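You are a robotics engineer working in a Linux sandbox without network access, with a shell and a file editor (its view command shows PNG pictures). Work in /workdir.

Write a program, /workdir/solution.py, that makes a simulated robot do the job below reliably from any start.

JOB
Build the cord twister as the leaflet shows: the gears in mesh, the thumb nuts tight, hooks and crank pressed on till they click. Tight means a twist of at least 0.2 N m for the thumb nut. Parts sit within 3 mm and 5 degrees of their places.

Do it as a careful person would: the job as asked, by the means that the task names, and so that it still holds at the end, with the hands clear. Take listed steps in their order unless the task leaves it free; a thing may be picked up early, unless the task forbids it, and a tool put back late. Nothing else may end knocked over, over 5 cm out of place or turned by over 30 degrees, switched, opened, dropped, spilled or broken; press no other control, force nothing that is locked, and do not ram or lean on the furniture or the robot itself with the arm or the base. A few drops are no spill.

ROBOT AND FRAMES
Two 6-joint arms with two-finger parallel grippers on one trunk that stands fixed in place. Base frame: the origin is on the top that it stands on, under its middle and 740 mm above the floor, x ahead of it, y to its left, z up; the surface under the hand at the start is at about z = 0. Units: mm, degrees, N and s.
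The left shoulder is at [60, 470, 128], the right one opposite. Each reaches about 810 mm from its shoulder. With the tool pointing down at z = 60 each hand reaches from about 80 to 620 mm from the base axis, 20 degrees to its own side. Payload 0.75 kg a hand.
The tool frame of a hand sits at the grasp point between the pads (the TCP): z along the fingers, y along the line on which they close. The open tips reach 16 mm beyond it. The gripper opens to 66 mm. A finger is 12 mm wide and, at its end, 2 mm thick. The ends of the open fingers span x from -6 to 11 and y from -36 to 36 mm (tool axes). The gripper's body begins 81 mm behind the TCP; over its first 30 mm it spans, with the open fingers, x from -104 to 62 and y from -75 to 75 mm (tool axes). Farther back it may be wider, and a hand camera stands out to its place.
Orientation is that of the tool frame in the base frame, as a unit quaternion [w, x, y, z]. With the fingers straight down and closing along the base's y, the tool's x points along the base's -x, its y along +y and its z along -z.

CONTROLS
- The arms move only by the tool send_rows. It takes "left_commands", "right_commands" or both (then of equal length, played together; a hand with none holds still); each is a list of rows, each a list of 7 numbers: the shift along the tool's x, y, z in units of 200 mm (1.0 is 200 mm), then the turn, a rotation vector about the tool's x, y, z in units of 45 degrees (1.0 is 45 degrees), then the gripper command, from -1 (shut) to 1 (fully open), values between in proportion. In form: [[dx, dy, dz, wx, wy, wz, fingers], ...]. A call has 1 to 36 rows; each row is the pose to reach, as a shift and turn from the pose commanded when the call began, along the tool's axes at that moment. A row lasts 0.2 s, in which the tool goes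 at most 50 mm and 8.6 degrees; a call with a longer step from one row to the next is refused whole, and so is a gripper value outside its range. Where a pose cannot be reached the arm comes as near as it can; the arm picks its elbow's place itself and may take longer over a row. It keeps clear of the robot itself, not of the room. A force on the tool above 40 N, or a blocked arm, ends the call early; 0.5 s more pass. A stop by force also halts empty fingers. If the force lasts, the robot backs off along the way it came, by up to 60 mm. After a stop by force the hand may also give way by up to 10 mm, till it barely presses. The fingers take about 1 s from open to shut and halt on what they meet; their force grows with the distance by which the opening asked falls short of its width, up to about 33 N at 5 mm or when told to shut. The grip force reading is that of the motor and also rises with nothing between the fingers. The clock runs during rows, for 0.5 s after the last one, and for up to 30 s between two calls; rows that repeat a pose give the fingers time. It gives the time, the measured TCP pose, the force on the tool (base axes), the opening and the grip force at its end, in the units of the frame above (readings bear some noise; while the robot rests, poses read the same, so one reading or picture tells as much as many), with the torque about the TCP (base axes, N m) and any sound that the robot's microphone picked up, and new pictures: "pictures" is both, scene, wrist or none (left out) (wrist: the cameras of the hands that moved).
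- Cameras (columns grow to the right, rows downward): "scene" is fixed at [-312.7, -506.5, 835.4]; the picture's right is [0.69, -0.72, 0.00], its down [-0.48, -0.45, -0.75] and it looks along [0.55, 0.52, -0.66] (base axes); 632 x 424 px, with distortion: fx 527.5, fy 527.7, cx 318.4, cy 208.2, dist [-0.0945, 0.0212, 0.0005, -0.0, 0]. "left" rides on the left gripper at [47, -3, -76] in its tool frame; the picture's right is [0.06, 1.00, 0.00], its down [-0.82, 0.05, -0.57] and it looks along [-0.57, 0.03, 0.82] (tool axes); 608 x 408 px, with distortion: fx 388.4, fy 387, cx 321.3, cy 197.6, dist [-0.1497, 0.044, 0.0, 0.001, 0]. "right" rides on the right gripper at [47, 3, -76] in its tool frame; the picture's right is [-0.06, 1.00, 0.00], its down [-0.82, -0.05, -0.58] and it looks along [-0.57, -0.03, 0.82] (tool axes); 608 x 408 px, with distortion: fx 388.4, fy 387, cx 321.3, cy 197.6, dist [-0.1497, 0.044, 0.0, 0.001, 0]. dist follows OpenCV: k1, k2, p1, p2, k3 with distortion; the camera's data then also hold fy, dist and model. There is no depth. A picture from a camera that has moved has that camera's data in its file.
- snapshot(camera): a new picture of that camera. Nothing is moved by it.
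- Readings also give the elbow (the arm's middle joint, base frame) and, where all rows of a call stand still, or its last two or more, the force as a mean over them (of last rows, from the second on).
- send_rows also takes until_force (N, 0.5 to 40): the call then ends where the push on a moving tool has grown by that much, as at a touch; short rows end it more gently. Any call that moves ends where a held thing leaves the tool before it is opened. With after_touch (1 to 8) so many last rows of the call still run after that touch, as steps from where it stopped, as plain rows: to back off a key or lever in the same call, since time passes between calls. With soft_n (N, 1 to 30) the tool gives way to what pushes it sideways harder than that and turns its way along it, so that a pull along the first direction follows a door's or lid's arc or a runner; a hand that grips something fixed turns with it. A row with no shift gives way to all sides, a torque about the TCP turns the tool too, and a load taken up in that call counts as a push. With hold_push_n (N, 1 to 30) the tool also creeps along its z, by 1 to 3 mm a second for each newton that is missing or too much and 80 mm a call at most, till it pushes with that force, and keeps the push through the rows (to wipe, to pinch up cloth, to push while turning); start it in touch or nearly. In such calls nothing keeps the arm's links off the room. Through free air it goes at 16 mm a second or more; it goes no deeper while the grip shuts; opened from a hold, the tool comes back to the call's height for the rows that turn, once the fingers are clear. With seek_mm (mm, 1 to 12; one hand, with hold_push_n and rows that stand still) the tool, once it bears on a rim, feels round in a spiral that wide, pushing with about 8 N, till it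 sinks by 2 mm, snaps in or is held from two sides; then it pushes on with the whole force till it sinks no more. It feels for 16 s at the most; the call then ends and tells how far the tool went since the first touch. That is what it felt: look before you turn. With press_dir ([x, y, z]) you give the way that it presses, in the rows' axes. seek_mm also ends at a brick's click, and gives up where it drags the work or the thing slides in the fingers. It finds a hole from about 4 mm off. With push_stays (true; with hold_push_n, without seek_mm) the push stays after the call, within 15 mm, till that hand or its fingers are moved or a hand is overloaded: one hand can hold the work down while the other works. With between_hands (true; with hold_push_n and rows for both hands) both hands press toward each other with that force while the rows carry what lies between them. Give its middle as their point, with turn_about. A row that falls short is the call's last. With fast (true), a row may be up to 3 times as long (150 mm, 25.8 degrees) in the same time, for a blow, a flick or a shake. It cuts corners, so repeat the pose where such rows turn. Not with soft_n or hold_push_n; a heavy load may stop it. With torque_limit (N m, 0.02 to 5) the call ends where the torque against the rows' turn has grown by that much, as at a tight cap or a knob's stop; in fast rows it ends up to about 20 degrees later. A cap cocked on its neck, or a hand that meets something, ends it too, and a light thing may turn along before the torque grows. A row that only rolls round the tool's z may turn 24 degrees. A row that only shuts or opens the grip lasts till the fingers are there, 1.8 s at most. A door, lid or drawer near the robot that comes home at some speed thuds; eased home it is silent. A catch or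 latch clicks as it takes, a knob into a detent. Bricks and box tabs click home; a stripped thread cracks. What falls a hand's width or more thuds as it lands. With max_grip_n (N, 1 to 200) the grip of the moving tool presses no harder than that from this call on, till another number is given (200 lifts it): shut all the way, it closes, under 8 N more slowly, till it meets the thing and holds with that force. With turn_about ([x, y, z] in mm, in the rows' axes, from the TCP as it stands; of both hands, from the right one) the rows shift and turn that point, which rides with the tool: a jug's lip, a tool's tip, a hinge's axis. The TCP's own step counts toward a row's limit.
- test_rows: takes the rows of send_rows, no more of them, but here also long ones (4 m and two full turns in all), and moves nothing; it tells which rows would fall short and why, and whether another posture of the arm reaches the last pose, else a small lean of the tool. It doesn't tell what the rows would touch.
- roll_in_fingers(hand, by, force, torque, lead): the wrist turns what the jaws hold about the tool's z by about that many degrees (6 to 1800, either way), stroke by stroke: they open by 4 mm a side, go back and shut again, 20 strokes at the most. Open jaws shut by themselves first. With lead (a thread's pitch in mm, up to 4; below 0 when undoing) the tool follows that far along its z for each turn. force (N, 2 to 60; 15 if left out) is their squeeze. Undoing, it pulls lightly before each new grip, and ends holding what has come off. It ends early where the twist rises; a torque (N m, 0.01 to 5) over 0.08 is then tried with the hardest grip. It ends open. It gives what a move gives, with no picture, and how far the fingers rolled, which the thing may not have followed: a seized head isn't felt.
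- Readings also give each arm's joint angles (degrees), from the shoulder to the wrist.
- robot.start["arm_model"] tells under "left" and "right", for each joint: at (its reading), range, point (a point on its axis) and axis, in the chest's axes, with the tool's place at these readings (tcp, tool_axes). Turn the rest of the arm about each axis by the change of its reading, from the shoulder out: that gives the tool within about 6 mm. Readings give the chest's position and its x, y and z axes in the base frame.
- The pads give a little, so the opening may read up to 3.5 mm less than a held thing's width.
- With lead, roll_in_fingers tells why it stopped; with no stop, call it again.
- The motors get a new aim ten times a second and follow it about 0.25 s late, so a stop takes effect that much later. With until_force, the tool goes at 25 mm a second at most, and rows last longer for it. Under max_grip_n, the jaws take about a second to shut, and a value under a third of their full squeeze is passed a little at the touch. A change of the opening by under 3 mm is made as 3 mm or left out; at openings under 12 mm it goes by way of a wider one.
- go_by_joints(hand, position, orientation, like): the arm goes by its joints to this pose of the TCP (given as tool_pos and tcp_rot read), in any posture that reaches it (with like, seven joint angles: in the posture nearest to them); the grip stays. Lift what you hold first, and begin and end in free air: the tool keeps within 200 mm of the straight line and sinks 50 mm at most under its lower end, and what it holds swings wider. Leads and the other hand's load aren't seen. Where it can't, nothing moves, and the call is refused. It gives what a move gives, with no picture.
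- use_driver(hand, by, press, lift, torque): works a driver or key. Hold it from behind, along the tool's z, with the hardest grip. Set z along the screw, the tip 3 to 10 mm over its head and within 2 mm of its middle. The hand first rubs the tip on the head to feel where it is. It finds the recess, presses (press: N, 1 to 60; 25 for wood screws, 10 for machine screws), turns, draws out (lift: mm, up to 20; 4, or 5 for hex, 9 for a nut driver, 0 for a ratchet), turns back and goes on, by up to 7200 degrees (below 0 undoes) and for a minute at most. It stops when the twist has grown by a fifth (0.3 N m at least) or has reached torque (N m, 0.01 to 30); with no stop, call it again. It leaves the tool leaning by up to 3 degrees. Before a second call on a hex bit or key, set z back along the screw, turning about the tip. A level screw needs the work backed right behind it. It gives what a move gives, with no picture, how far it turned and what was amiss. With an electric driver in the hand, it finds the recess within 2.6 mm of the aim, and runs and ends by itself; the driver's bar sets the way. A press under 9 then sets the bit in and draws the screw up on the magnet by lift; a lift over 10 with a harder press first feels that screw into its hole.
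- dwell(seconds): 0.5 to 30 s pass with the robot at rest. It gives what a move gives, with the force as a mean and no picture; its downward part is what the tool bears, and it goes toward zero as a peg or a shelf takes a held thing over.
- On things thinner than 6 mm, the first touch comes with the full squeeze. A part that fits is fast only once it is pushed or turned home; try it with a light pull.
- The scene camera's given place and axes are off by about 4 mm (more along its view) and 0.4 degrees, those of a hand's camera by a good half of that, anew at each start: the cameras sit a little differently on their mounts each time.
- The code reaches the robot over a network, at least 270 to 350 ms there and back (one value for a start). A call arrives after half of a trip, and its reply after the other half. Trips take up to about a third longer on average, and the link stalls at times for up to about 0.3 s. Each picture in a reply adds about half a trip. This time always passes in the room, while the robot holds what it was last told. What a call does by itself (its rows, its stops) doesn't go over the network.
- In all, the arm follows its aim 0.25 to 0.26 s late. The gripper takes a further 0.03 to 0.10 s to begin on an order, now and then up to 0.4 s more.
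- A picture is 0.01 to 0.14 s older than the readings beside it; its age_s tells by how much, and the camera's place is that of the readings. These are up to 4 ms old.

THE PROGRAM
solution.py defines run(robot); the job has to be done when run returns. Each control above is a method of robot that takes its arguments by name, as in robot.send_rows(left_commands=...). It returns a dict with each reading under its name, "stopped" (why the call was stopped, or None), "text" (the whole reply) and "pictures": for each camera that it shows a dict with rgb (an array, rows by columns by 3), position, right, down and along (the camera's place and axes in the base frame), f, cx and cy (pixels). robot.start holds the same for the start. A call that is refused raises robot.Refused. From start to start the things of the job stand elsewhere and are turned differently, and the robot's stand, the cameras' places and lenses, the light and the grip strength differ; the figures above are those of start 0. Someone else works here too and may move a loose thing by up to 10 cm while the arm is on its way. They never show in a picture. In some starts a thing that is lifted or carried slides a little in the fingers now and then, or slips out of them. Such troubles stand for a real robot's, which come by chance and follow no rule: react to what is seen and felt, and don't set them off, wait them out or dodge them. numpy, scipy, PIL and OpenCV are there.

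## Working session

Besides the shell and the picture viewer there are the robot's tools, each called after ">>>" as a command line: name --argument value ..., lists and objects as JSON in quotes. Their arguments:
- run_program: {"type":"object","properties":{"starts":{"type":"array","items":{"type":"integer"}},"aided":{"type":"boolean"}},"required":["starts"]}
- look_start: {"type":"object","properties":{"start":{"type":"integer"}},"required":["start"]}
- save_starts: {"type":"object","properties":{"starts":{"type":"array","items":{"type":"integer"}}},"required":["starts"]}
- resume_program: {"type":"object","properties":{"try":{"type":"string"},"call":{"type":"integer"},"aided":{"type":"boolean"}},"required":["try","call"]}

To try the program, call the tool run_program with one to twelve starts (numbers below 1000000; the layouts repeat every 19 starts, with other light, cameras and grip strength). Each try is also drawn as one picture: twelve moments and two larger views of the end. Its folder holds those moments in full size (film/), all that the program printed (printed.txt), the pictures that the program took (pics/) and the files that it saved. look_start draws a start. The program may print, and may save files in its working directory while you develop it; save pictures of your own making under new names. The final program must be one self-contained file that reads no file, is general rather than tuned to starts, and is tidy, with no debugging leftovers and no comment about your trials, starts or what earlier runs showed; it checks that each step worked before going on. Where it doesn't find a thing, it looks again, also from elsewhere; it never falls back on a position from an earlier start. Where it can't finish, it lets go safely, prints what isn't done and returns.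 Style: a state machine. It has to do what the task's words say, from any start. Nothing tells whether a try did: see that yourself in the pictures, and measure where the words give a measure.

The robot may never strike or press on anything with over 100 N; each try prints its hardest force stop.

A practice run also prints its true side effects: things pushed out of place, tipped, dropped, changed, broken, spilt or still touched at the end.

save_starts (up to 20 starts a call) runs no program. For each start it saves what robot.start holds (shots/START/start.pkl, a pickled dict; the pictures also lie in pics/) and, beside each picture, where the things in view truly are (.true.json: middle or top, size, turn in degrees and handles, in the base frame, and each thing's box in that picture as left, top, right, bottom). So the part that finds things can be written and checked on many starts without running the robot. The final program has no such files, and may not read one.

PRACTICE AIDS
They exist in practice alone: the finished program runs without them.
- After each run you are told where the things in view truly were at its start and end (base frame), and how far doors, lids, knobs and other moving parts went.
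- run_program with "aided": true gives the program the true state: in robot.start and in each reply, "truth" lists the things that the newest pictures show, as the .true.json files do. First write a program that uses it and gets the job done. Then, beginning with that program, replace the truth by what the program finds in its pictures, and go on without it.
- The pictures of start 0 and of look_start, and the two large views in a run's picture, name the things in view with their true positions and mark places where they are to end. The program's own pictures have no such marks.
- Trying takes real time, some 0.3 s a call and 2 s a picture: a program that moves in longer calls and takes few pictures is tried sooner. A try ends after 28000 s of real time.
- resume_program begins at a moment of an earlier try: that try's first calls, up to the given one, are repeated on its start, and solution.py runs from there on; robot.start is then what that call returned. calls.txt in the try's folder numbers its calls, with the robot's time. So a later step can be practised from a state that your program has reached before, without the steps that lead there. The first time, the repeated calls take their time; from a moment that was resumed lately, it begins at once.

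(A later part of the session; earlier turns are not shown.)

View /workdir/tmp/scenes0.png

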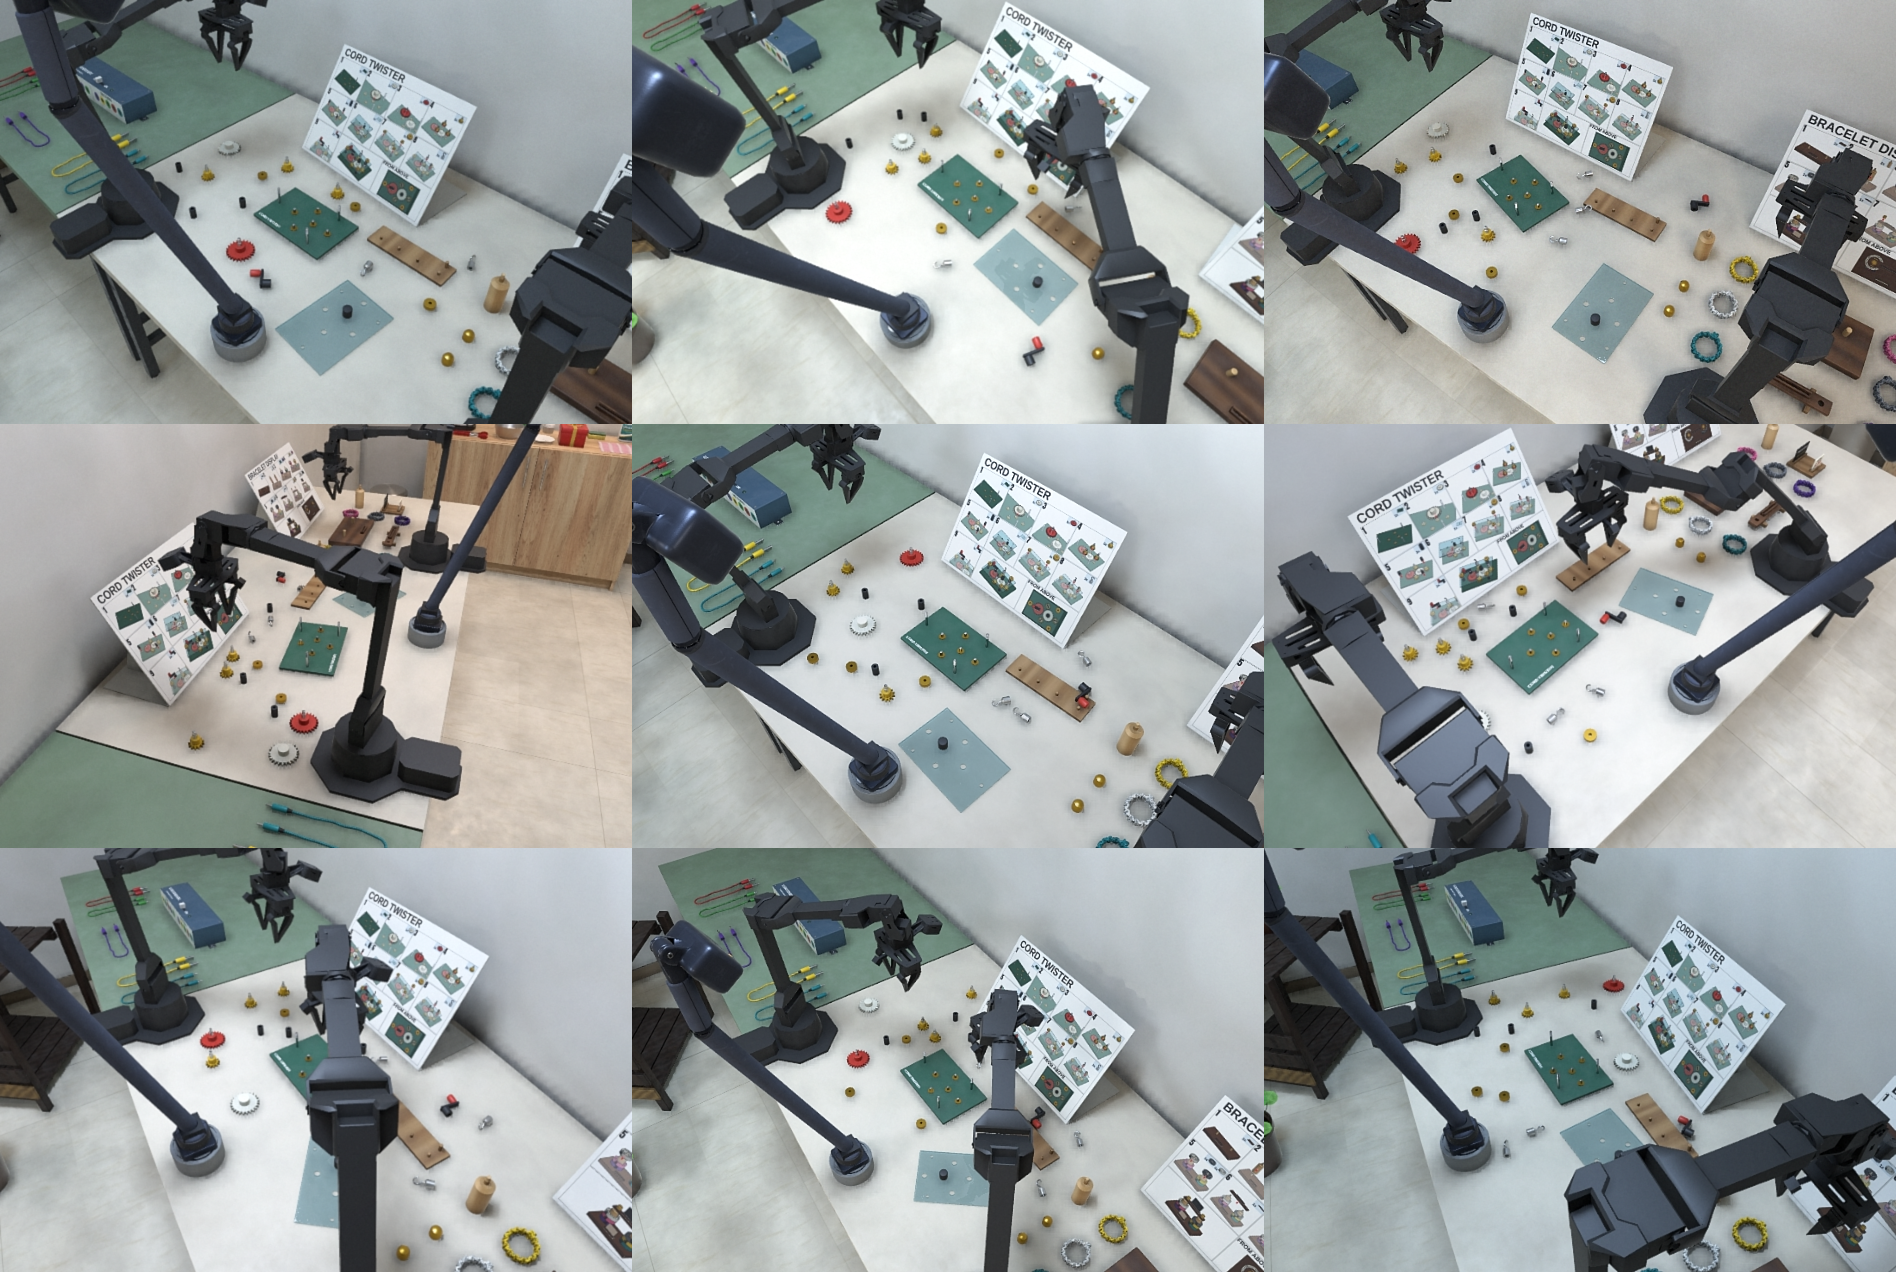

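View /workdir/tmp/scenes1.png

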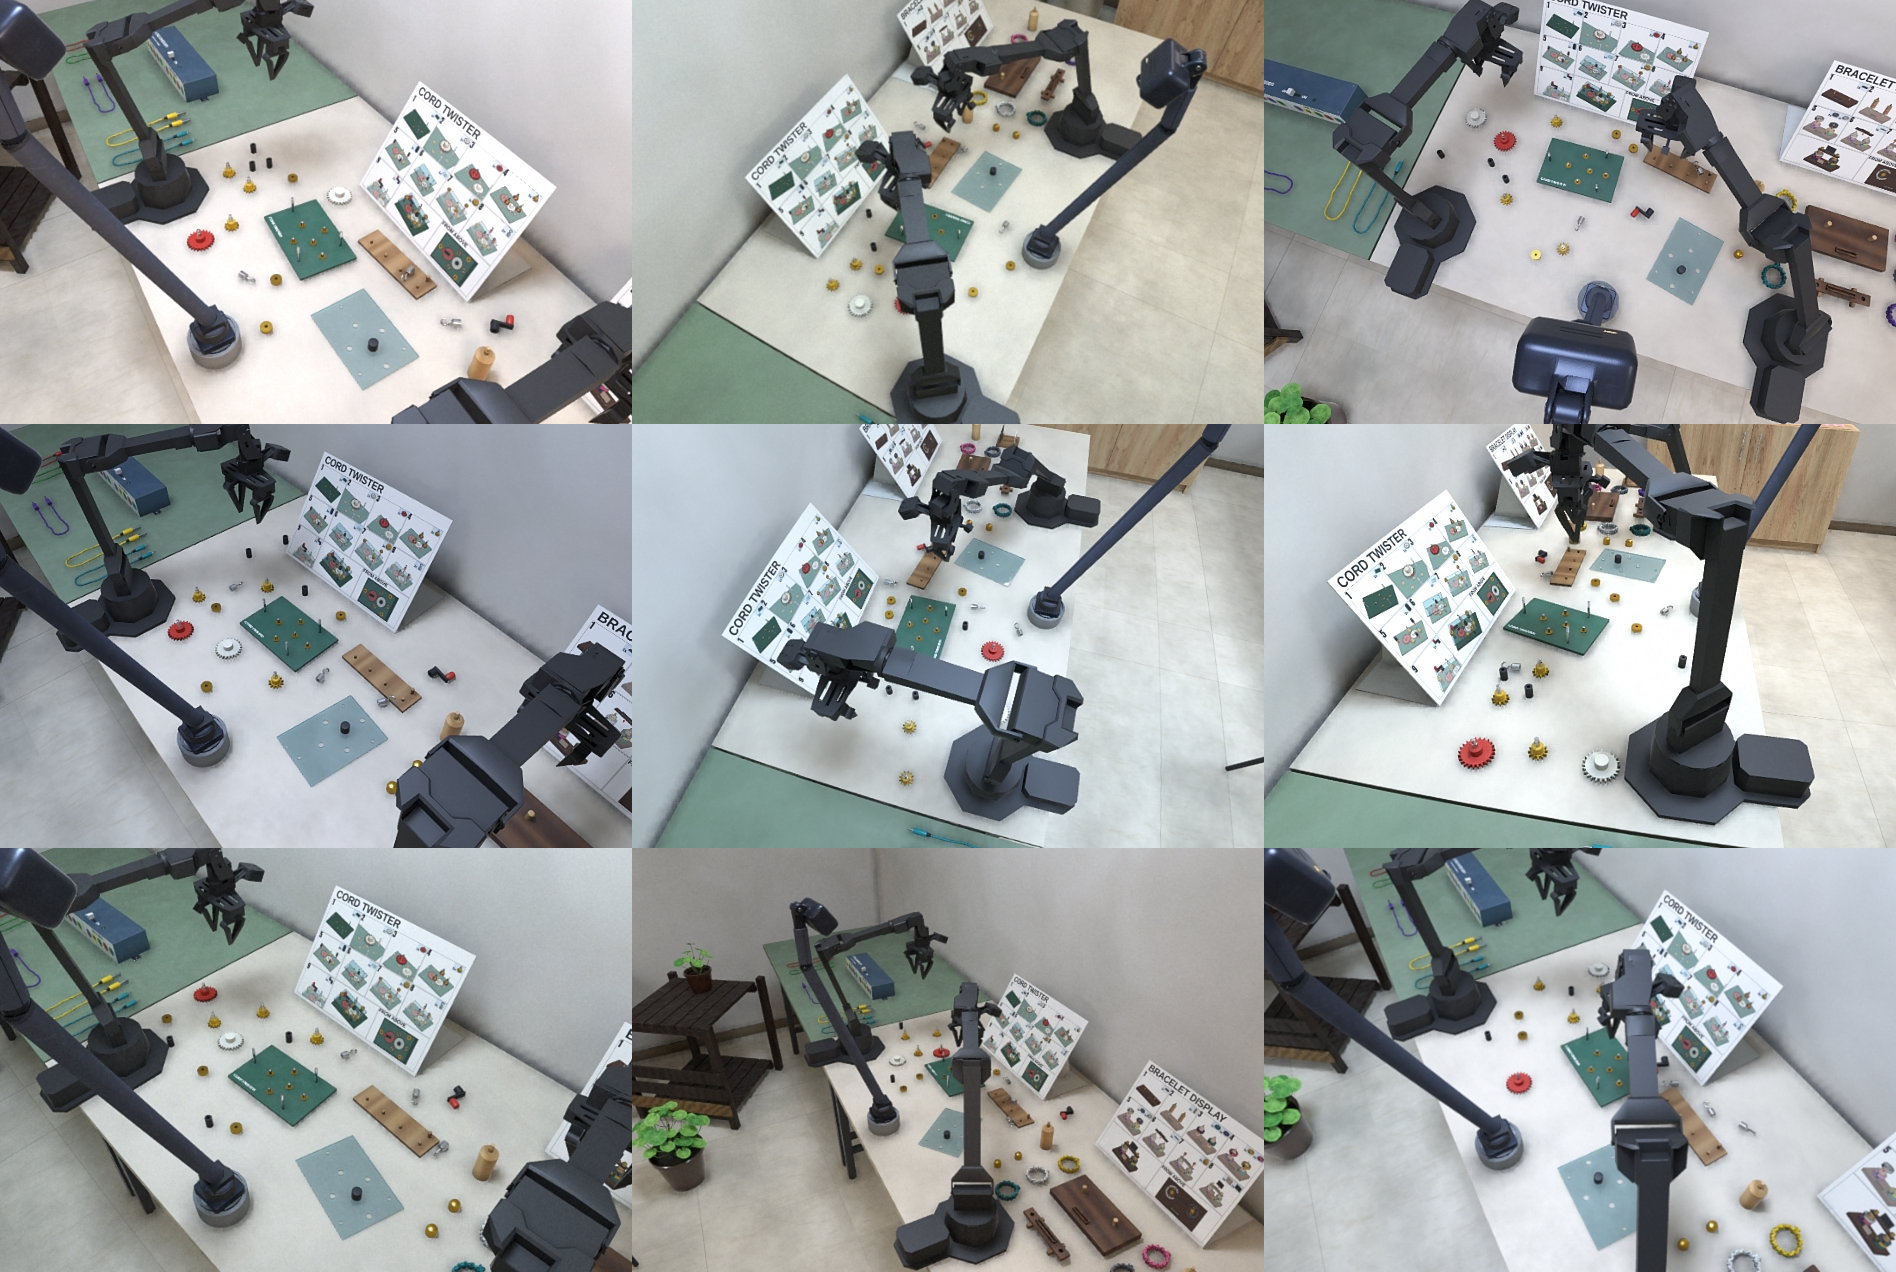

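```bash
cd /workdir; cat > tmp/g.py <<'E'
import pickle,numpy as np,cv2
def ray(p,uv):
    K=np.array([[p['f'],0,p['cx']],[0,p['fy'],p['cy']],[0,0,1.]])
    n=cv2.undistortPoints(np.array([[uv]],float),K,np.array(p['dist'],float))[0,0]
    return p['right']*n[0]+p['down']*n[1]+p['along']
def at(p,uv,z):
    d=ray(p,uv); return p['position']+d*(z-p['position'][2])/d[2]
if __name__=='__main__':
    p=pickle.load(open('shots/0/start.pkl','rb'))['pictures']['scene']
    for uv in [(303,153),(417,224),(367,238),(383,226),(457,272),(443,286),(240,345)]: print(uv,at(p,uv,0).round())
    for z in (180,200,220,240): print(z,at(p,(345,44),z).round(),at(p,(476,106),z).round())
E
python3 tmp/g.py; pip list 2>/dev/null; which gcc g++ cc
```

```text
(303, 153) [521. 346.   0.]
(417, 224) [501. -50.   0.]
(367, 238) [384.   5.   0.]
(383, 226) [441.   4.   0.]
(457, 272) [ 437. -201.    0.]
(443, 286) [ 383. -201.    0.]
(240, 345) [-1. -7.  0.]
180 [830. 472. 180.] [781.  -3. 180.]
200 [795. 442. 200.] [747. -19. 200.]
220 [760. 412. 220.] [714. -34. 220.]
240 [725. 382. 240.] [681. -49. 240.]which: no gcc in (/usr/local/sbin:/usr/local/bin:/usr/sbin:/usr/bin:/sbin:/bin)
which: no g++ in (/usr/local/sbin:/usr/local/bin:/usr/sbin:/usr/bin:/sbin:/bin)
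which: no cc in (/usr/local/sbin:/usr/local/bin:/usr/sbin:/usr/bin:/sbin:/bin)
```

```bash
cd /workdir; cat > devlib.py <<'E'
import numpy as np, pickle, cv2
from scipy.spatial.transform import Rotation as Rot
def qR(q): return Rot.from_quat([q[1],q[2],q[3],q[0]]).as_matrix()
def Rq(R):
    x,y,z,w=Rot.from_matrix(R).as_quat(); return [float(w),float(x),float(y),float(z)]
def rv(v): return Rot.from_rotvec(np.radians(v)).as_matrix()
DOWN=np.diag([-1.,1,-1])
def down(yaw=0,pitch=0):
    # pitch>0: fingers point forward (along yaw direction)
    return rv([0,0,yaw])@rv([0,-pitch,0])@DOWN
class Arm:
    def __init__(s,robot,h):
        s.r=robot;s.h=h;s.take(robot.start);s.pc=s.p.copy();s.Rc=s.R.copy();s.g=1.;s.log=[]
    def take(s,o):
        s.o=o;s.p=np.array(o[s.h+'_tool_pos'],float);s.R=qR(o[s.h+'_tcp_rot']);s.F=np.array(o[s.h+'_ft_force']);s.gap=o[s.h+'_finger_gap'];s.q=np.array(o[s.h+'_joint angles'])
    def rows(s,p,R,g=None,step=30,astep=8,hold=0):
        d=s.Rc.T@(np.array(p,float)-s.pc);w=np.degrees(Rot.from_matrix(s.Rc.T@R).as_rotvec())
        n=int(max(1,np.ceil(np.linalg.norm(d)/step),np.ceil(np.linalg.norm(w)/astep)))
        g=s.g if g is None else g
        return [[*map(float,d*t/200),*map(float,w*t/45),g] for t in [*(np.arange(1,n+1)/n),*[1]*hold]]
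    def go(s,p,R=None,g=None,step=30,astep=8,hold=0,**kw):
        R=s.Rc if R is None else R
        while True:
            rows=s.rows(p,R,g,step,astep,hold);last=len(rows)<=36;rows=rows[:36]
            o=s.r.send_rows(**{s.h+'_commands':rows},**(kw if last else {}))
            s.take(o);r=np.array(rows[-1]);s.g=rows[-1][6]
            s.pc=s.pc+s.Rc@r[:3]*200;s.Rc=s.Rc@rv(r[3:6]*45)
            if last or o['stopped']: break
        print(s.h,'cmd',s.pc.round(1),'err',(s.p-s.pc).round(1),'aerr',np.degrees(Rot.from_matrix(s.R@s.Rc.T).as_rotvec()).round(1),'F',s.F,'gap',s.gap,'q',s.q,o['stopped'])
        return o
    def snap(s,name,cam=None):
        o=s.r.snapshot(camera=cam or s.h)
        pickle.dump(dict(o=o,p=s.p,R=s.R,q=s.q,last={k:v for k,v in s.o.items() if k!='pictures'}),open(name+'.pkl','wb'))
        return o
E
cat > solution.py <<'E'
import sys; sys.path.insert(0,'/workdir')
from devlib import *
def run(robot):
    L=Arm(robot,'left');R=Arm(robot,'right')
    print([k for k in robot.start])
    for i,(p,yaw,pitch) in enumerate([((430,250,220),0,20),((430,150,220),0,20),((430,50,220),0,20),((420,250,130),0,20),((420,150,130),0,20),((420,50,130),0,20),((330,140,150),0,-20),((330,140,100),0,0)]):
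        o=L.go(p,down(yaw,pitch)); o=L.snap(f'l{i}')
    print(L.o['text']); print(o['text']); print(o.keys())
    L.go((330,350,200),down())
    for i,(p,yaw,pitch) in enumerate([((410,-120,150),0,-20),((410,-100,80),0,0),((300,-60,50),0,0),((150,-105,120),0,-20)]):
        o=R.go(p,down(yaw,pitch)); o=R.snap(f'r{i}')
E
```

```text
(no output)
```

>>> run_program --starts '[0]' --aided true

```text
start 0: the program ran to its end; ended at 33 s after 25 calls; force stops 0; side effects: none; picture: runs/003_start0/film.png
truly, at the start (base frame, mm): twister base middle [315.0, 140.0, 29.0], turned -90.0 degrees; middle gear middle [382.0, 505.0, 11.0], turned 144.0 degrees; crank gear middle [150.0, 177.0, 21.0], turned -100.0 degrees; small gear middle [263.0, 445.0, 21.0], turned -137.0 degrees; spacer sleeve middle [252.0, 291.0, 13.0], turned 146.0 degrees; small gear middle [441.0, 153.0, 21.0], turned -147.0 degrees; spacer sleeve middle [228.0, 523.0, 13.0], turned -180.0 degrees; small gear middle [430.0, 321.0, 21.0], turned 6.0 degrees; spacer sleeve middle [147.0, 348.0, 13.0], turned 149.0 degrees; cover plate middle [150.0, -105.0, 13.0], turned -5.0 degrees; thumb nut middle [433.0, 89.0, 7.0], turned 26.0 degrees; cord hook middle [472.0, -211.0, 8.0], turned 113.0 degrees; thumb nut middle [360.0, 341.0, 7.0], turned -108.0 degrees; thumb nut middle [312.0, -213.0, 7.0], turned 123.0 degrees; cord hook middle [295.0, -59.0, 8.0], turned -78.0 degrees; hand crank middle [124.0, 82.0, 9.0], turned -136.0 degrees
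truly, at the end (base frame, mm): twister base middle [315.0, 140.0, 29.0], turned -90.0 degrees; middle gear middle [382.0, 505.0, 11.0], turned 144.0 degrees; crank gear middle [150.0, 177.0, 21.0], turned -100.0 degrees; small gear middle [263.0, 445.0, 21.0], turned -137.0 degrees; spacer sleeve middle [252.0, 291.0, 13.0], turned 146.0 degrees; small gear middle [441.0, 153.0, 21.0], turned -147.0 degrees; spacer sleeve middle [228.0, 523.0, 13.0], turned -180.0 degrees; small gear middle [430.0, 321.0, 21.0], turned 6.0 degrees; spacer sleeve middle [147.0, 348.0, 13.0], turned 149.0 degrees; cover plate middle [150.0, -105.0, 13.0], turned -5.0 degrees; thumb nut middle [433.0, 89.0, 7.0], turned 26.0 degrees; thumb nut middle [360.0, 341.0, 7.0], turned -108.0 degrees; thumb nut middle [312.0, -213.0, 7.0], turned 123.0 degrees; cord hook middle [295.0, -59.0, 8.0], turned -78.0 degrees; hand crank middle [124.0, 82.0, 9.0], turned -136.0 degrees; brass knob middle [230.0, -310.0, 11.0], turned -90.0 degrees
  0.   73.  -15.   78.3  47.7] None
left cmd [430.  50. 220.] err [-1.6  0.2 -4.3] aerr [ 1.1  0.2 -0.3] F [-7.7 10.7 -4.5] gap 66.0 q [ 54.6  36.9   0.   39.2 -16.6  92.8  51.6] None
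left cmd [420. 250. 130.] err [ 2.8 -1.5 -3. ] aerr [0.8 0.4 0.1] F [ 5.9 -5.   0.2] gap 66.0 q [ 37.2   5.9   0.  104.6 -15.1  55.1  44.2] None
left cmd [420. 150. 130.] err [-0.3  3.7 -2.4] aerr [ 0.8  0.2 -0.2] F [-5.3  6.5 -1. ] gap 66.0 q [ 47.5  16.9   0.   89.  -17.   62.1  53.6] None
left cmd [420.  50. 130.] err [ 1.7  2.8 -3.1] aerr [ 1.1  0.2 -0.2] F [-5.9  9.8 -1.4] gap 66.0 q [ 55.1  33.4   0.   62.5 -17.4  74.   58. ] None
left cmd [330. 140. 150.] err [ 4.2 -1.4 -8.3] aerr [ 1.  -0.1 -0.1] F [ 6.8 -6.1  0.4] gap 66.0 q [44.4 25.4  0.  73.1 13.1 96.6 44.3] None
left cmd [330. 140. 100.] err [ 3.8 -0.4 -4.8] aerr [ 1.   0.5 -0.2] F [ 5.2 -6.5  0.4] gap 66.0 q [50.4 18.2  0.  91.2 -0.2 71.8 50.2] None
time: 18.7
left_tool_pos: [333.8, 139.6, 95.2]
left_tcp_rot: [-0.004, 0.002, 1.0, 0.009]
left_ft_force: [5.2, -6.5, 0.4]
left_torque: [-0.01, 0.07, -0.02]
left_finger_gap: 66.0
left_grip_force: 0.0
left_joint angles: [50.4, 18.2, 0.0, 91.2, -0.2, 71.8, 50.2]
left_elbow: [155.9, 353.8, 394.0]
right_tool_pos: [394.9, -469.8, 202.2]
right_tcp_rot: [-0.01, -0.002, 1.0, -0.001]
right_ft_force: [-0.7, -0.4, 0.6]
right_torque: [0.04, -0.05, 0.06]
right_finger_gap: 66.0
right_grip_force: 0.1
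right_joint angles: [0.1, -3.7, 0.0, 99.2, -0.1, 85.6, -0.1]
right_elbow: [100.0, -470.1, 431.2]
left joints allow a turn about the tool's z of: [220.0, -120.0]
chest position: [0.1, -0.0, 128.1]
chest axes: [[1.0, 0.0, 0.0], [0.0, 1.0, 0.0], [0.0, 0.0, 1.0]]
taken
dict_keys(['stopped', 'text', 'taken', 'truth', 'pictures'])
left cmd [330. 350. 200.] err [ 0.9 -4.3  0.1] aerr [ 0.1  0.  -0.1] F [ 4.2 -2.1  2.6] gap 66.0 q [ 2.470e+01 -1.120e+01  0.000e+00  1.077e+02 -1.000e-01  8.360e+01
  2.460e+01] None
right cmd [ 410. -120.  150.] err [ 1.2 -0.9 -2.4] aerr [-1.  -0.4  0.2] F [-8.2 -7.7 -3.3] gap 66.0 q [ 40.1  43.2   0.   41.2  12.6 111.1  43.1] None
right cmd [ 410. -100.   80.] err [  1.7  -0.6 -10.9] aerr [-1.5  0.8  0.3] F [ 7.1  8.1 -1.4] gap 66.0 q [46.6 35.8  0.  67.3 -0.4 78.6 46.2] None
right cmd [300. -60.  50.] err [  4.3  -1.7 -10.5] aerr [-1.7  0.2  0.5] F [ 4.7  7.9 -1.7] gap 66.0 q [59.4 30.8  0.  82.  -0.7 68.8 59.2] None
right cmd [ 150. -105.  120.] err [  5.6  -1.  -10.1] aerr [-1.2 -1.   0.3] F [ 3.4  6.1 -0.1] gap 66.0 q [66.4 12.4  0.  98.9 17.3 78.3 61.3] None
```

```bash
cd /workdir; ls runs/003_start0 runs/003_start0/pics; cat runs/003_start0/calls.txt | head; python3 -c "
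import pickle,numpy as np
from PIL import Image
ims=[pickle.load(open(f'runs/003_start0/l{i}.pkl','rb'))['o']['pictures']['left']['rgb'][::-1,::-1] for i in range(6)]
Image.fromarray(np.vstack([np.hstack(ims[i*3:i*3+3]) for i in range(2)])).save('tmp/a.png')
"
```

```text
runs/003_start0:
calls.txt
film
film.png
l0.pkl
l1.pkl
l2.pkl
l3.pkl
l4.pkl
l5.pkl
l6.pkl
l7.pkl
pics
printed.txt
r0.pkl
r1.pkl
r2.pkl
r3.pkl
solution.py

runs/003_start0/pics:
000_left.json
000_left.png
000_right.json
000_right.png
000_scene.json
000_scene.png
002_left.json
002_left.png
004_left.json
004_left.png
007_left.json
007_left.png
009_left.json
009_left.png
012_left.json
012_left.png
014_left.json
014_left.png
016_left.json
016_left.png
019_left.json
019_left.png
023_right.json
023_right.png
025_right.json
025_right.png
027_right.json
027_right.png
030_right.json
030_right.png
1 2.2 s send_rows
2 2.5 s snapshot
3 4.3 s send_rows
4 4.7 s snapshot
5 6.5 s send_rows
6 6.8 s snapshot
7 9.5 s send_rows
8 10.0 s snapshot
9 11.8 s send_rows
10 12.3 s snapshot
```

View /workdir/tmp/a.png

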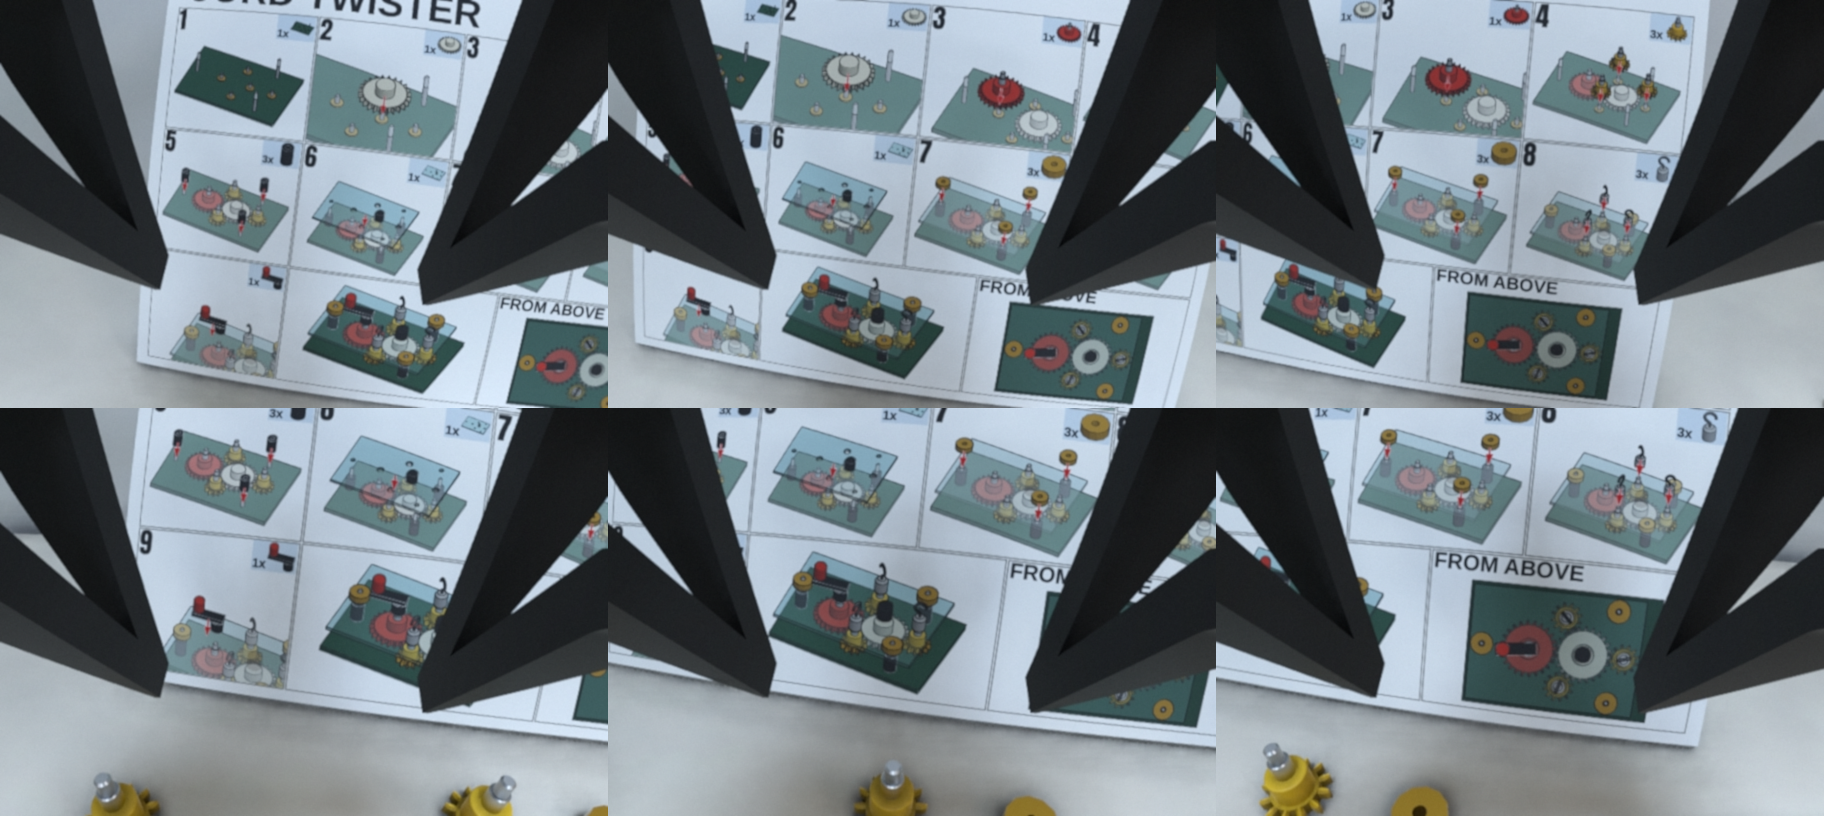

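```bash
cd /workdir; python3 -c "
import pickle,numpy as np
from PIL import Image
ims=[list(pickle.load(open(f'runs/003_start0/{i}.pkl','rb'))['o']['pictures'].values())[0]['rgb'][::-1,::-1] for i in ['l6','l7','r0','r1','r2','r3']]
Image.fromarray(np.vstack([np.hstack(ims[i*3:i*3+3]) for i in range(2)])).save('tmp/a.png')
o=pickle.load(open(f'runs/003_start0/r1.pkl','rb'))
print(o['o']['truth']); print(o['last'].keys())
"
```

```text
[{'name': 'twister base', 'centre': [315.0, 140.0, 29.0], 'size': [210.0, 140.0, 57.0], 'yaw': -90.0, 'tilt': 0, 'foot_top_z': [0.0, 58.0]}, {'name': 'middle gear', 'centre': [382.0, 505.0, 11.0], 'size': [64.0, 64.0, 22.0], 'yaw': 144.0, 'tilt': 0, 'foot_top_z': [0.0, 22.0]}, {'name': 'crank gear', 'centre': [150.0, 177.0, 21.0], 'size': [64.0, 64.0, 42.0], 'yaw': -100.0, 'tilt': 0, 'foot_top_z': [0.0, 42.0]}, {'name': 'small gear', 'centre': [263.0, 445.0, 21.0], 'size': [34.0, 34.0, 42.0], 'yaw': -137.0, 'tilt': 0, 'foot_top_z': [0.0, 42.0]}, {'name': 'spacer sleeve', 'centre': [252.0, 291.0, 13.0], 'size': [16.0, 16.0, 25.0], 'yaw': 146.0, 'tilt': 0, 'foot_top_z': [0.0, 25.0]}, {'name': 'small gear', 'centre': [441.0, 153.0, 21.0], 'size': [34.0, 34.0, 42.0], 'yaw': -147.0, 'tilt': 0, 'foot_top_z': [0.0, 42.0]}, {'name': 'spacer sleeve', 'centre': [228.0, 523.0, 13.0], 'size': [16.0, 16.0, 25.0], 'yaw': -180.0, 'tilt': 0, 'foot_top_z': [0.0, 25.0]}, {'name': 'small gear', 'centre': [430.0, 321.0, 21.0], 'size': [34.0, 34.0, 42.0], 'yaw': 6.0, 'tilt': 0, 'foot_top_z': [0.0, 42.0]}, {'name': 'spacer sleeve', 'centre': [147.0, 348.0, 13.0], 'size': [16.0, 16.0, 25.0], 'yaw': 149.0, 'tilt': 0, 'foot_top_z': [0.0, 25.0]}, {'name': 'cover plate', 'centre': [150.0, -105.0, 13.0], 'size': [190.0, 132.0, 25.0], 'yaw': -5.0, 'tilt': 0, 'foot_top_z':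 [0.0, 25.0]}, {'name': 'thumb nut', 'centre': [433.0, 89.0, 7.0], 'size': [26.0, 26.0, 13.0], 'yaw': 26.0, 'tilt': 0, 'foot_top_z': [0.0, 13.0]}, {'name': 'cord hook', 'centre': [472.0, -211.0, 8.0], 'size': [19.0, 16.0, 42.0], 'yaw': 113.0, 'tilt': 90, 'foot_top_z': [-5.0, 20.0]}, {'name': 'thumb nut', 'centre': [360.0, 341.0, 7.0], 'size': [26.0, 26.0, 13.0], 'yaw': -108.0, 'tilt': 0, 'foot_top_z': [0.0, 13.0]}, {'name': 'thumb nut', 'centre': [312.0, -213.0, 7.0], 'size': [26.0, 26.0, 13.0], 'yaw': 123.0, 'tilt': 0, 'foot_top_z': [0.0, 13.0]}, {'name': 'cord hook', 'centre': [295.0, -59.0, 8.0], 'size': [19.0, 16.0, 42.0], 'yaw': -78.0, 'tilt': 90, 'foot_top_z': [-5.0, 20.0]}, {'name': 'hand crank', 'centre': [124.0, 82.0, 9.0], 'size': [46.0, 18.0, 46.0], 'yaw': -136.0, 'tilt': 90, 'foot_top_z': [-1.0, 18.0]}]
dict_keys(['stopped', 'text', 'time', 'left_tool_pos', 'left_tcp_rot', 'left_ft_force', 'left_torque', 'left_finger_gap', 'left_grip_force', 'left_joint angles', 'left_elbow', 'right_tool_pos', 'right_tcp_rot', 'right_ft_force', 'right_torque', 'right_finger_gap', 'right_grip_force', 'right_joint angles', 'right_elbow', "right joints allow a turn about the tool's z of", 'chest position', 'chest axes', 'truth'])
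```

View /workdir/tmp/a.png

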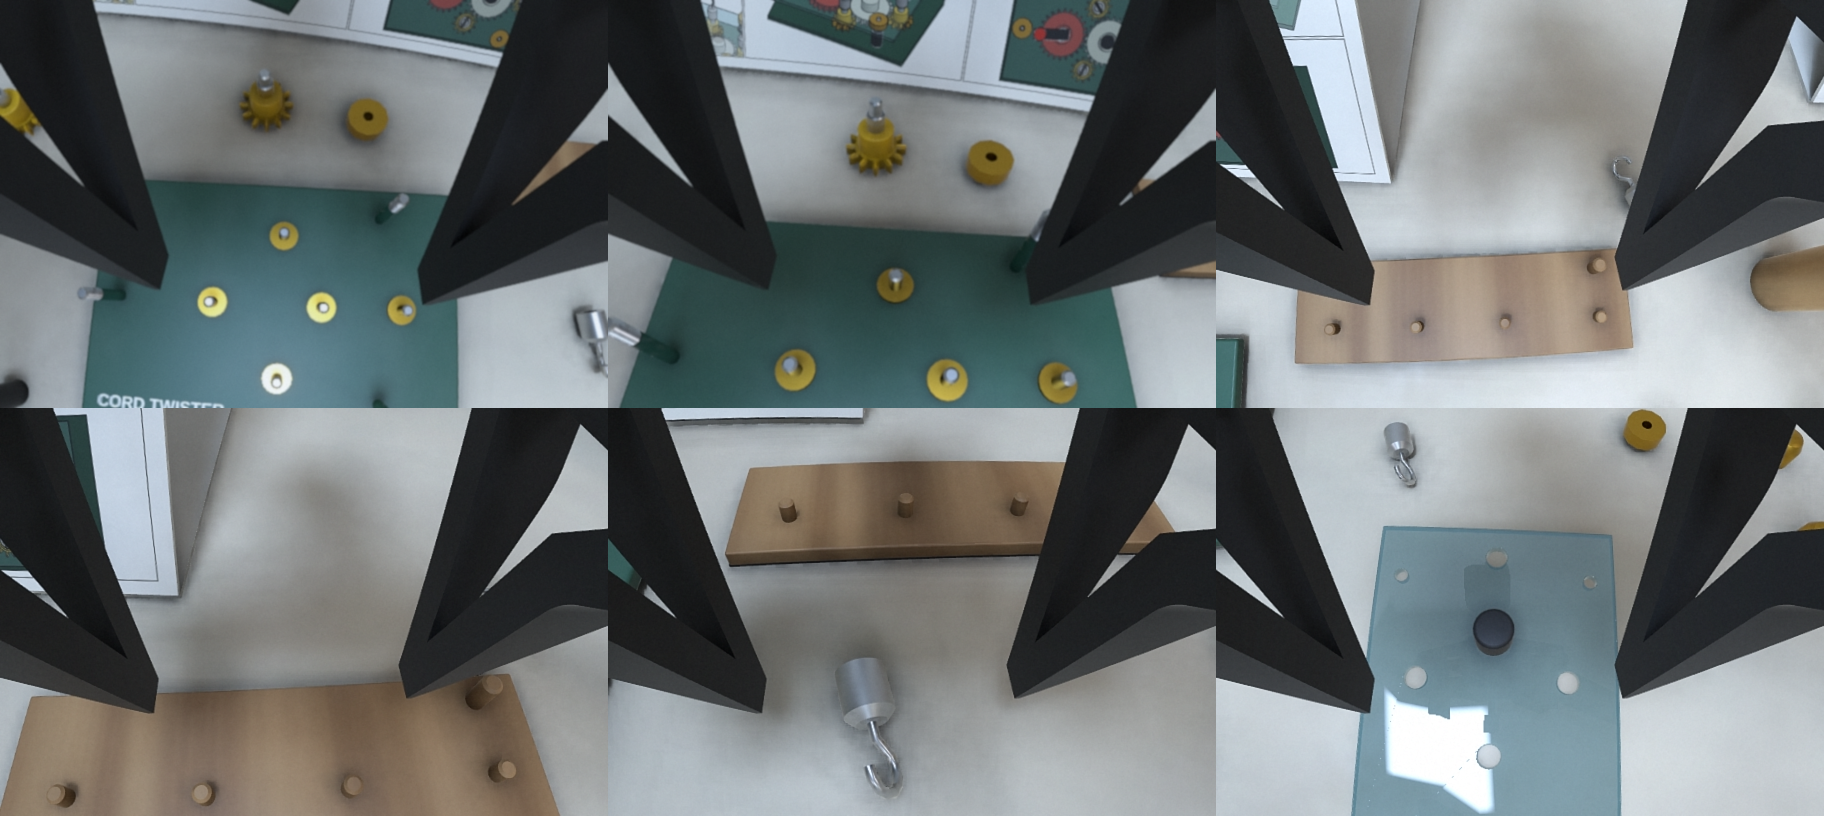

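View /workdir/runs/003_start0/film.png

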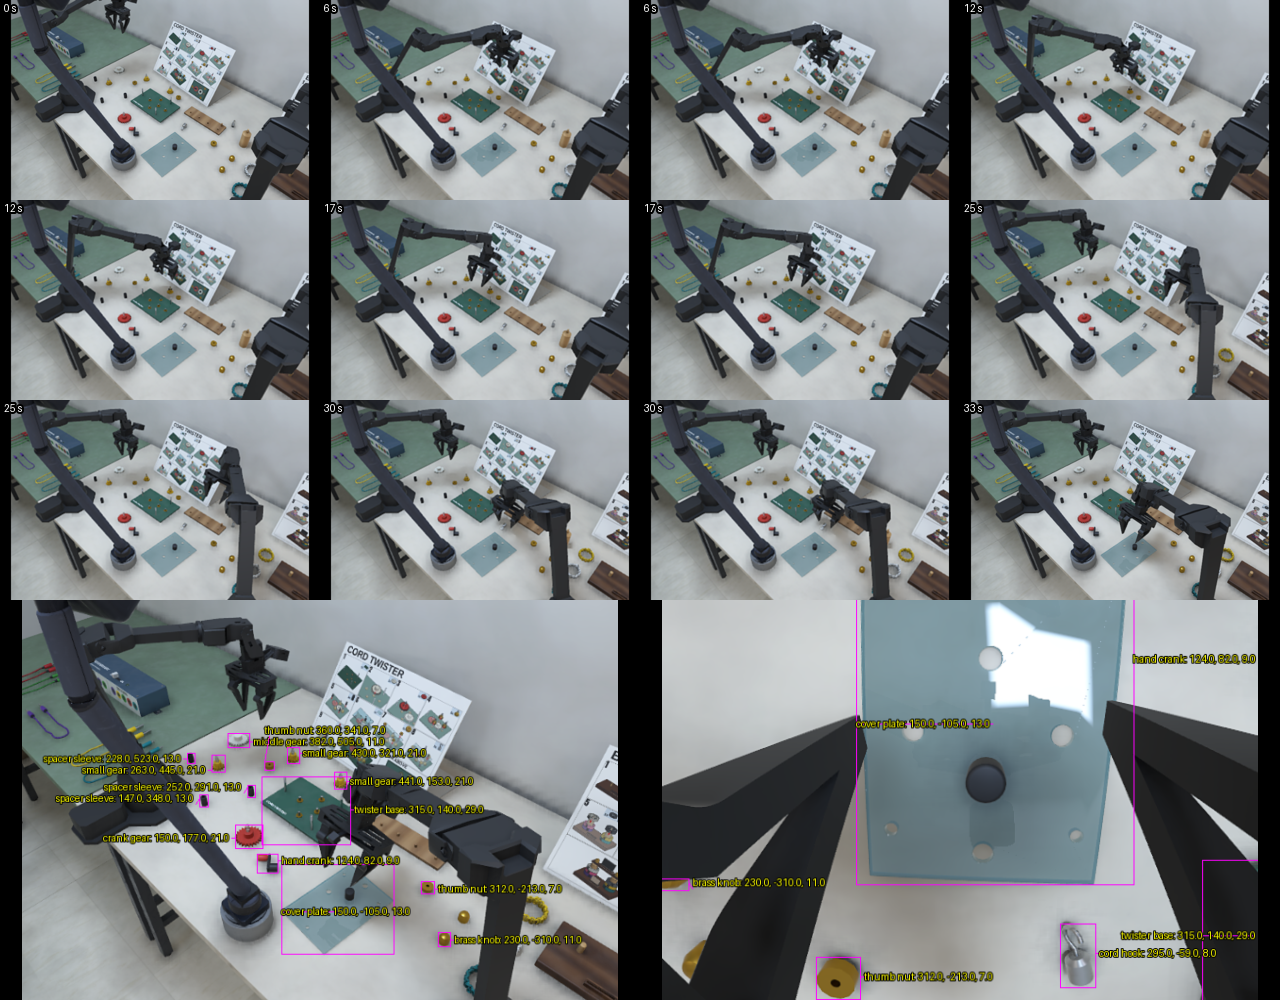

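```bash
cd /workdir; cat >> devlib.py <<'E'
SH={'left':np.array([60,470,128.]),'right':np.array([60,-470,128.])}
def Rz(a): a=np.radians(a);c,s=np.cos(a),np.sin(a);return np.array([[c,-s,0],[s,c,0],[0,0,1.]])
def Ry(a): a=np.radians(a);c,s=np.cos(a),np.sin(a);return np.array([[c,0,s],[0,1,0],[-s,0,c]])
def Rx(a): a=np.radians(a);c,s=np.cos(a),np.sin(a);return np.array([[1,0,0],[0,c,-s],[0,s,c]])
def uq(h,q):
    s=-1 if h=='left' else 1
    return np.array([s*q[0],q[1],q[3],s*q[4],q[5],s*q[6]],float)
def fk(h,a,full=False):
    R1=Rz(a[0]);R2=R1@Ry(a[1]);e=SH[h]+R2@[60,0,300];R3=R2@Ry(a[2]);w=e+R3@[0,0,300];R4=R3@Rz(a[3]);R5=R4@Ry(a[4]);R=R5@Rz(a[5]);p=w+R@[0,0,200]
    if full: return p,R,np.array([SH[h],SH[h],e,w,w,w]),np.array([R1[:,2],R1[:,1],R1[:,1],R3[:,2],R4[:,1],R[:,2]])
    return p,R
def jac(h,a):
    p,R,P,A=fk(h,a,True);return np.vstack([np.cross(A,p-P).T,A.T])
def ik(h,p,R,like=None):
    w=np.array(p,float)-R[:,2]*200-SH[h];a1=np.degrees(np.arctan2(w[1],w[0]));r=np.hypot(w[0],w[1]);d=np.hypot(r,w[2]);L=np.hypot(60,300)
    if d>L+300-1: return None
    b=np.degrees(np.arctan2(r,w[2]));u=b-np.degrees(np.arccos((L*L+d*d-9e4)/(2*L*d)));f=b+np.degrees(np.arccos((9e4+d*d-L*L)/(600*d)))
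    a2=u-np.degrees(np.arctan2(60,300));a3=f-a2;M=(Rz(a1)@Ry(f)).T@R
    a5=np.degrees(np.arccos(np.clip(M[2,2],-1,1)));a4=np.degrees(np.arctan2(M[1,2],M[0,2]));a6=np.degrees(np.arctan2(M[2,1],-M[2,0]))
    a=np.array([a1,a2,a3,a4,a5,a6])
    if like is not None:
        b=a+[0,0,0,180,0,180];b[4]*=-1;b=(b+180)%360-180
        if abs(b-like).sum()<abs(a-like).sum(): a=b
    return a
class Rec:
    def __init__(s,r): s.r=r;s.start=r.start;s.log=[];s.Refused=r.Refused
    def __getattr__(s,n):
        def f(**k):
            o=getattr(s.r,n)(**k);s.log.append(dict(name=n,args=k,o=o));return o
        return f
    def note(s,**k): s.log[-1].update(k)
    def save(s): pickle.dump(s.log,open('log.pkl','wb'))
CAM={'left':np.array([47,-3,-76.]),'right':np.array([47,3,-76.])}
def aim(target,dist,yaw,elev,h='left'):
    # camera looks at target from dist, view tilted elev from vertical
    R=down(yaw,elev-35);al=R@[-0.57,0,0.82];c=np.array(target,float)-al*dist
    return c-R@CAM[h],R
E
python3 - <<'E'
from devlib import *
for n in ['l0','l3','l6','r0','r3']:
    d=pickle.load(open(f'runs/003_start0/{n}.pkl','rb'));h='left' if n[0]=='l' else 'right'
    a=uq(h,d['q']);p,R=fk(h,a);print((p-d['p']).round(2),np.degrees(Rot.from_matrix(R.T@d['R']).as_rotvec()).round(2),(ik(h,d['p'],d['R'],a)-a).round(2))
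    c=d['o']['pictures'][h];print('   ',(d['R'].T@(c['position']-d['p'])).round(2),(d['R'].T@np.array([c['right'],c['down'],c['along']]).T).T.round(4).tolist())
E
cat > solution.py <<'E'
import sys; sys.path.insert(0,'/workdir')
from devlib import *
def run(robot):
    robot=Rec(robot)
    L=Arm(robot,'left');R=Arm(robot,'right')
    rng=np.random.default_rng(0)
    def go(A,p,Rm,**k):
        o=A.go(p,Rm,**k);robot.note(pc=A.pc.copy(),Rc=A.Rc.copy(),h=A.h);return o
    B=(315,140,10)
    views=[(260,0,5),(260,-60,10),(280,-120,10),(260,-170,15),(300,-90,40),(330,-45,45),(300,0,35),(260,40,30),(260,90,20),(220,90,0),(200,20,0),(200,-50,20),(400,-50,45),(450,-80,50),(450,-110,45),(400,-20,30),(380,-50,0),(260,-50,60),(260,-100,65)]
    for d,y,e in views:
        p,Rm=aim(B,d,y,e)
        if ik('left',p,Rm) is None or p[2]<95: print('skip',d,y,e,p); continue
        go(L,p,Rm,pictures='wrist',hold=1)
    # fine steps
    p0,Rm=aim(B,220,-50,20)
    go(L,p0,Rm,pictures='wrist',hold=1)
    for ax in range(3):
        for k,s in enumerate([2,4,6,8,10,8,6,4,2,0,-2,-4,-2,0,2,4,0]):
            go(L,p0+np.eye(3)[ax]*s,Rm,**({'pictures':'wrist'} if k in (4,8,11,15) else {}))
    o=robot.dwell(seconds=5);print(o['text'])
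    go(L,(300,400,200),down())
    for d,y,e in [(300,70,40),(330,70,50),(400,60,45),(450,90,50),(450,50,45),(500,80,55),(380,100,35),(380,30,40),(280,70,55)]:
        p,Rm=aim(B,d,y,e,'right')
        if ik('right',p,Rm) is None or p[2]<95: print('skip',d,y,e,p); continue
        go(R,p,Rm,pictures='wrist',hold=1)
    robot.save()
E
```

```text
[ 0.58 -0.33 -0.52] [ 0.   -0.02  0.01] [-0.02 -0.14  0.08  0.01  0.05 -0.  ]
    [ 46.3   -2.99 -74.65] [[0.0608, 0.9982, -0.0019], [-0.8157, 0.0485, -0.5764], [-0.5753, 0.0365, 0.8171]]
[ 0.16 -0.36 -0.23] [ 0.   -0.   -0.11] [ 0.03 -0.08  0.05 -0.01  0.01 -0.07]
    [ 47.21  -2.37 -75.85] [[0.0582, 0.9983, -0.0003], [-0.8162, 0.0473, -0.576], [-0.5749, 0.0339, 0.8175]]
[ 0.27 -0.4  -0.76] [ 0.08 -0.01  0.02] [ 0.03 -0.17  0.12 -0.04 -0.01  0.03]
    [ 47.52  -3.03 -76.24] [[0.0597, 0.9983, -0.0009], [-0.8186, 0.0485, -0.5723], [-0.5713, 0.0349, 0.82]]
[ 0.29  0.09 -0.96] [-0.01 -0.12 -0.05] [ 0.04 -0.19  0.13 -0.07 -0.05 -0.03]
    [ 46.74   2.91 -76.21] [[-0.0596, 0.9982, -0.0008], [-0.8163, -0.0493, -0.5753], [-0.5745, -0.0335, 0.8179]]
[0.12 0.56 0.3 ] [ 0.03 -0.1   0.02] [ 0.03 -0.09  0.17 -0.09 -0.11  0.05]
    [ 47.78   2.04 -76.16] [[-0.061, 0.9981, -0.0016], [-0.8176, -0.0509, -0.5736], [-0.5725, -0.0337, 0.8192]]
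```

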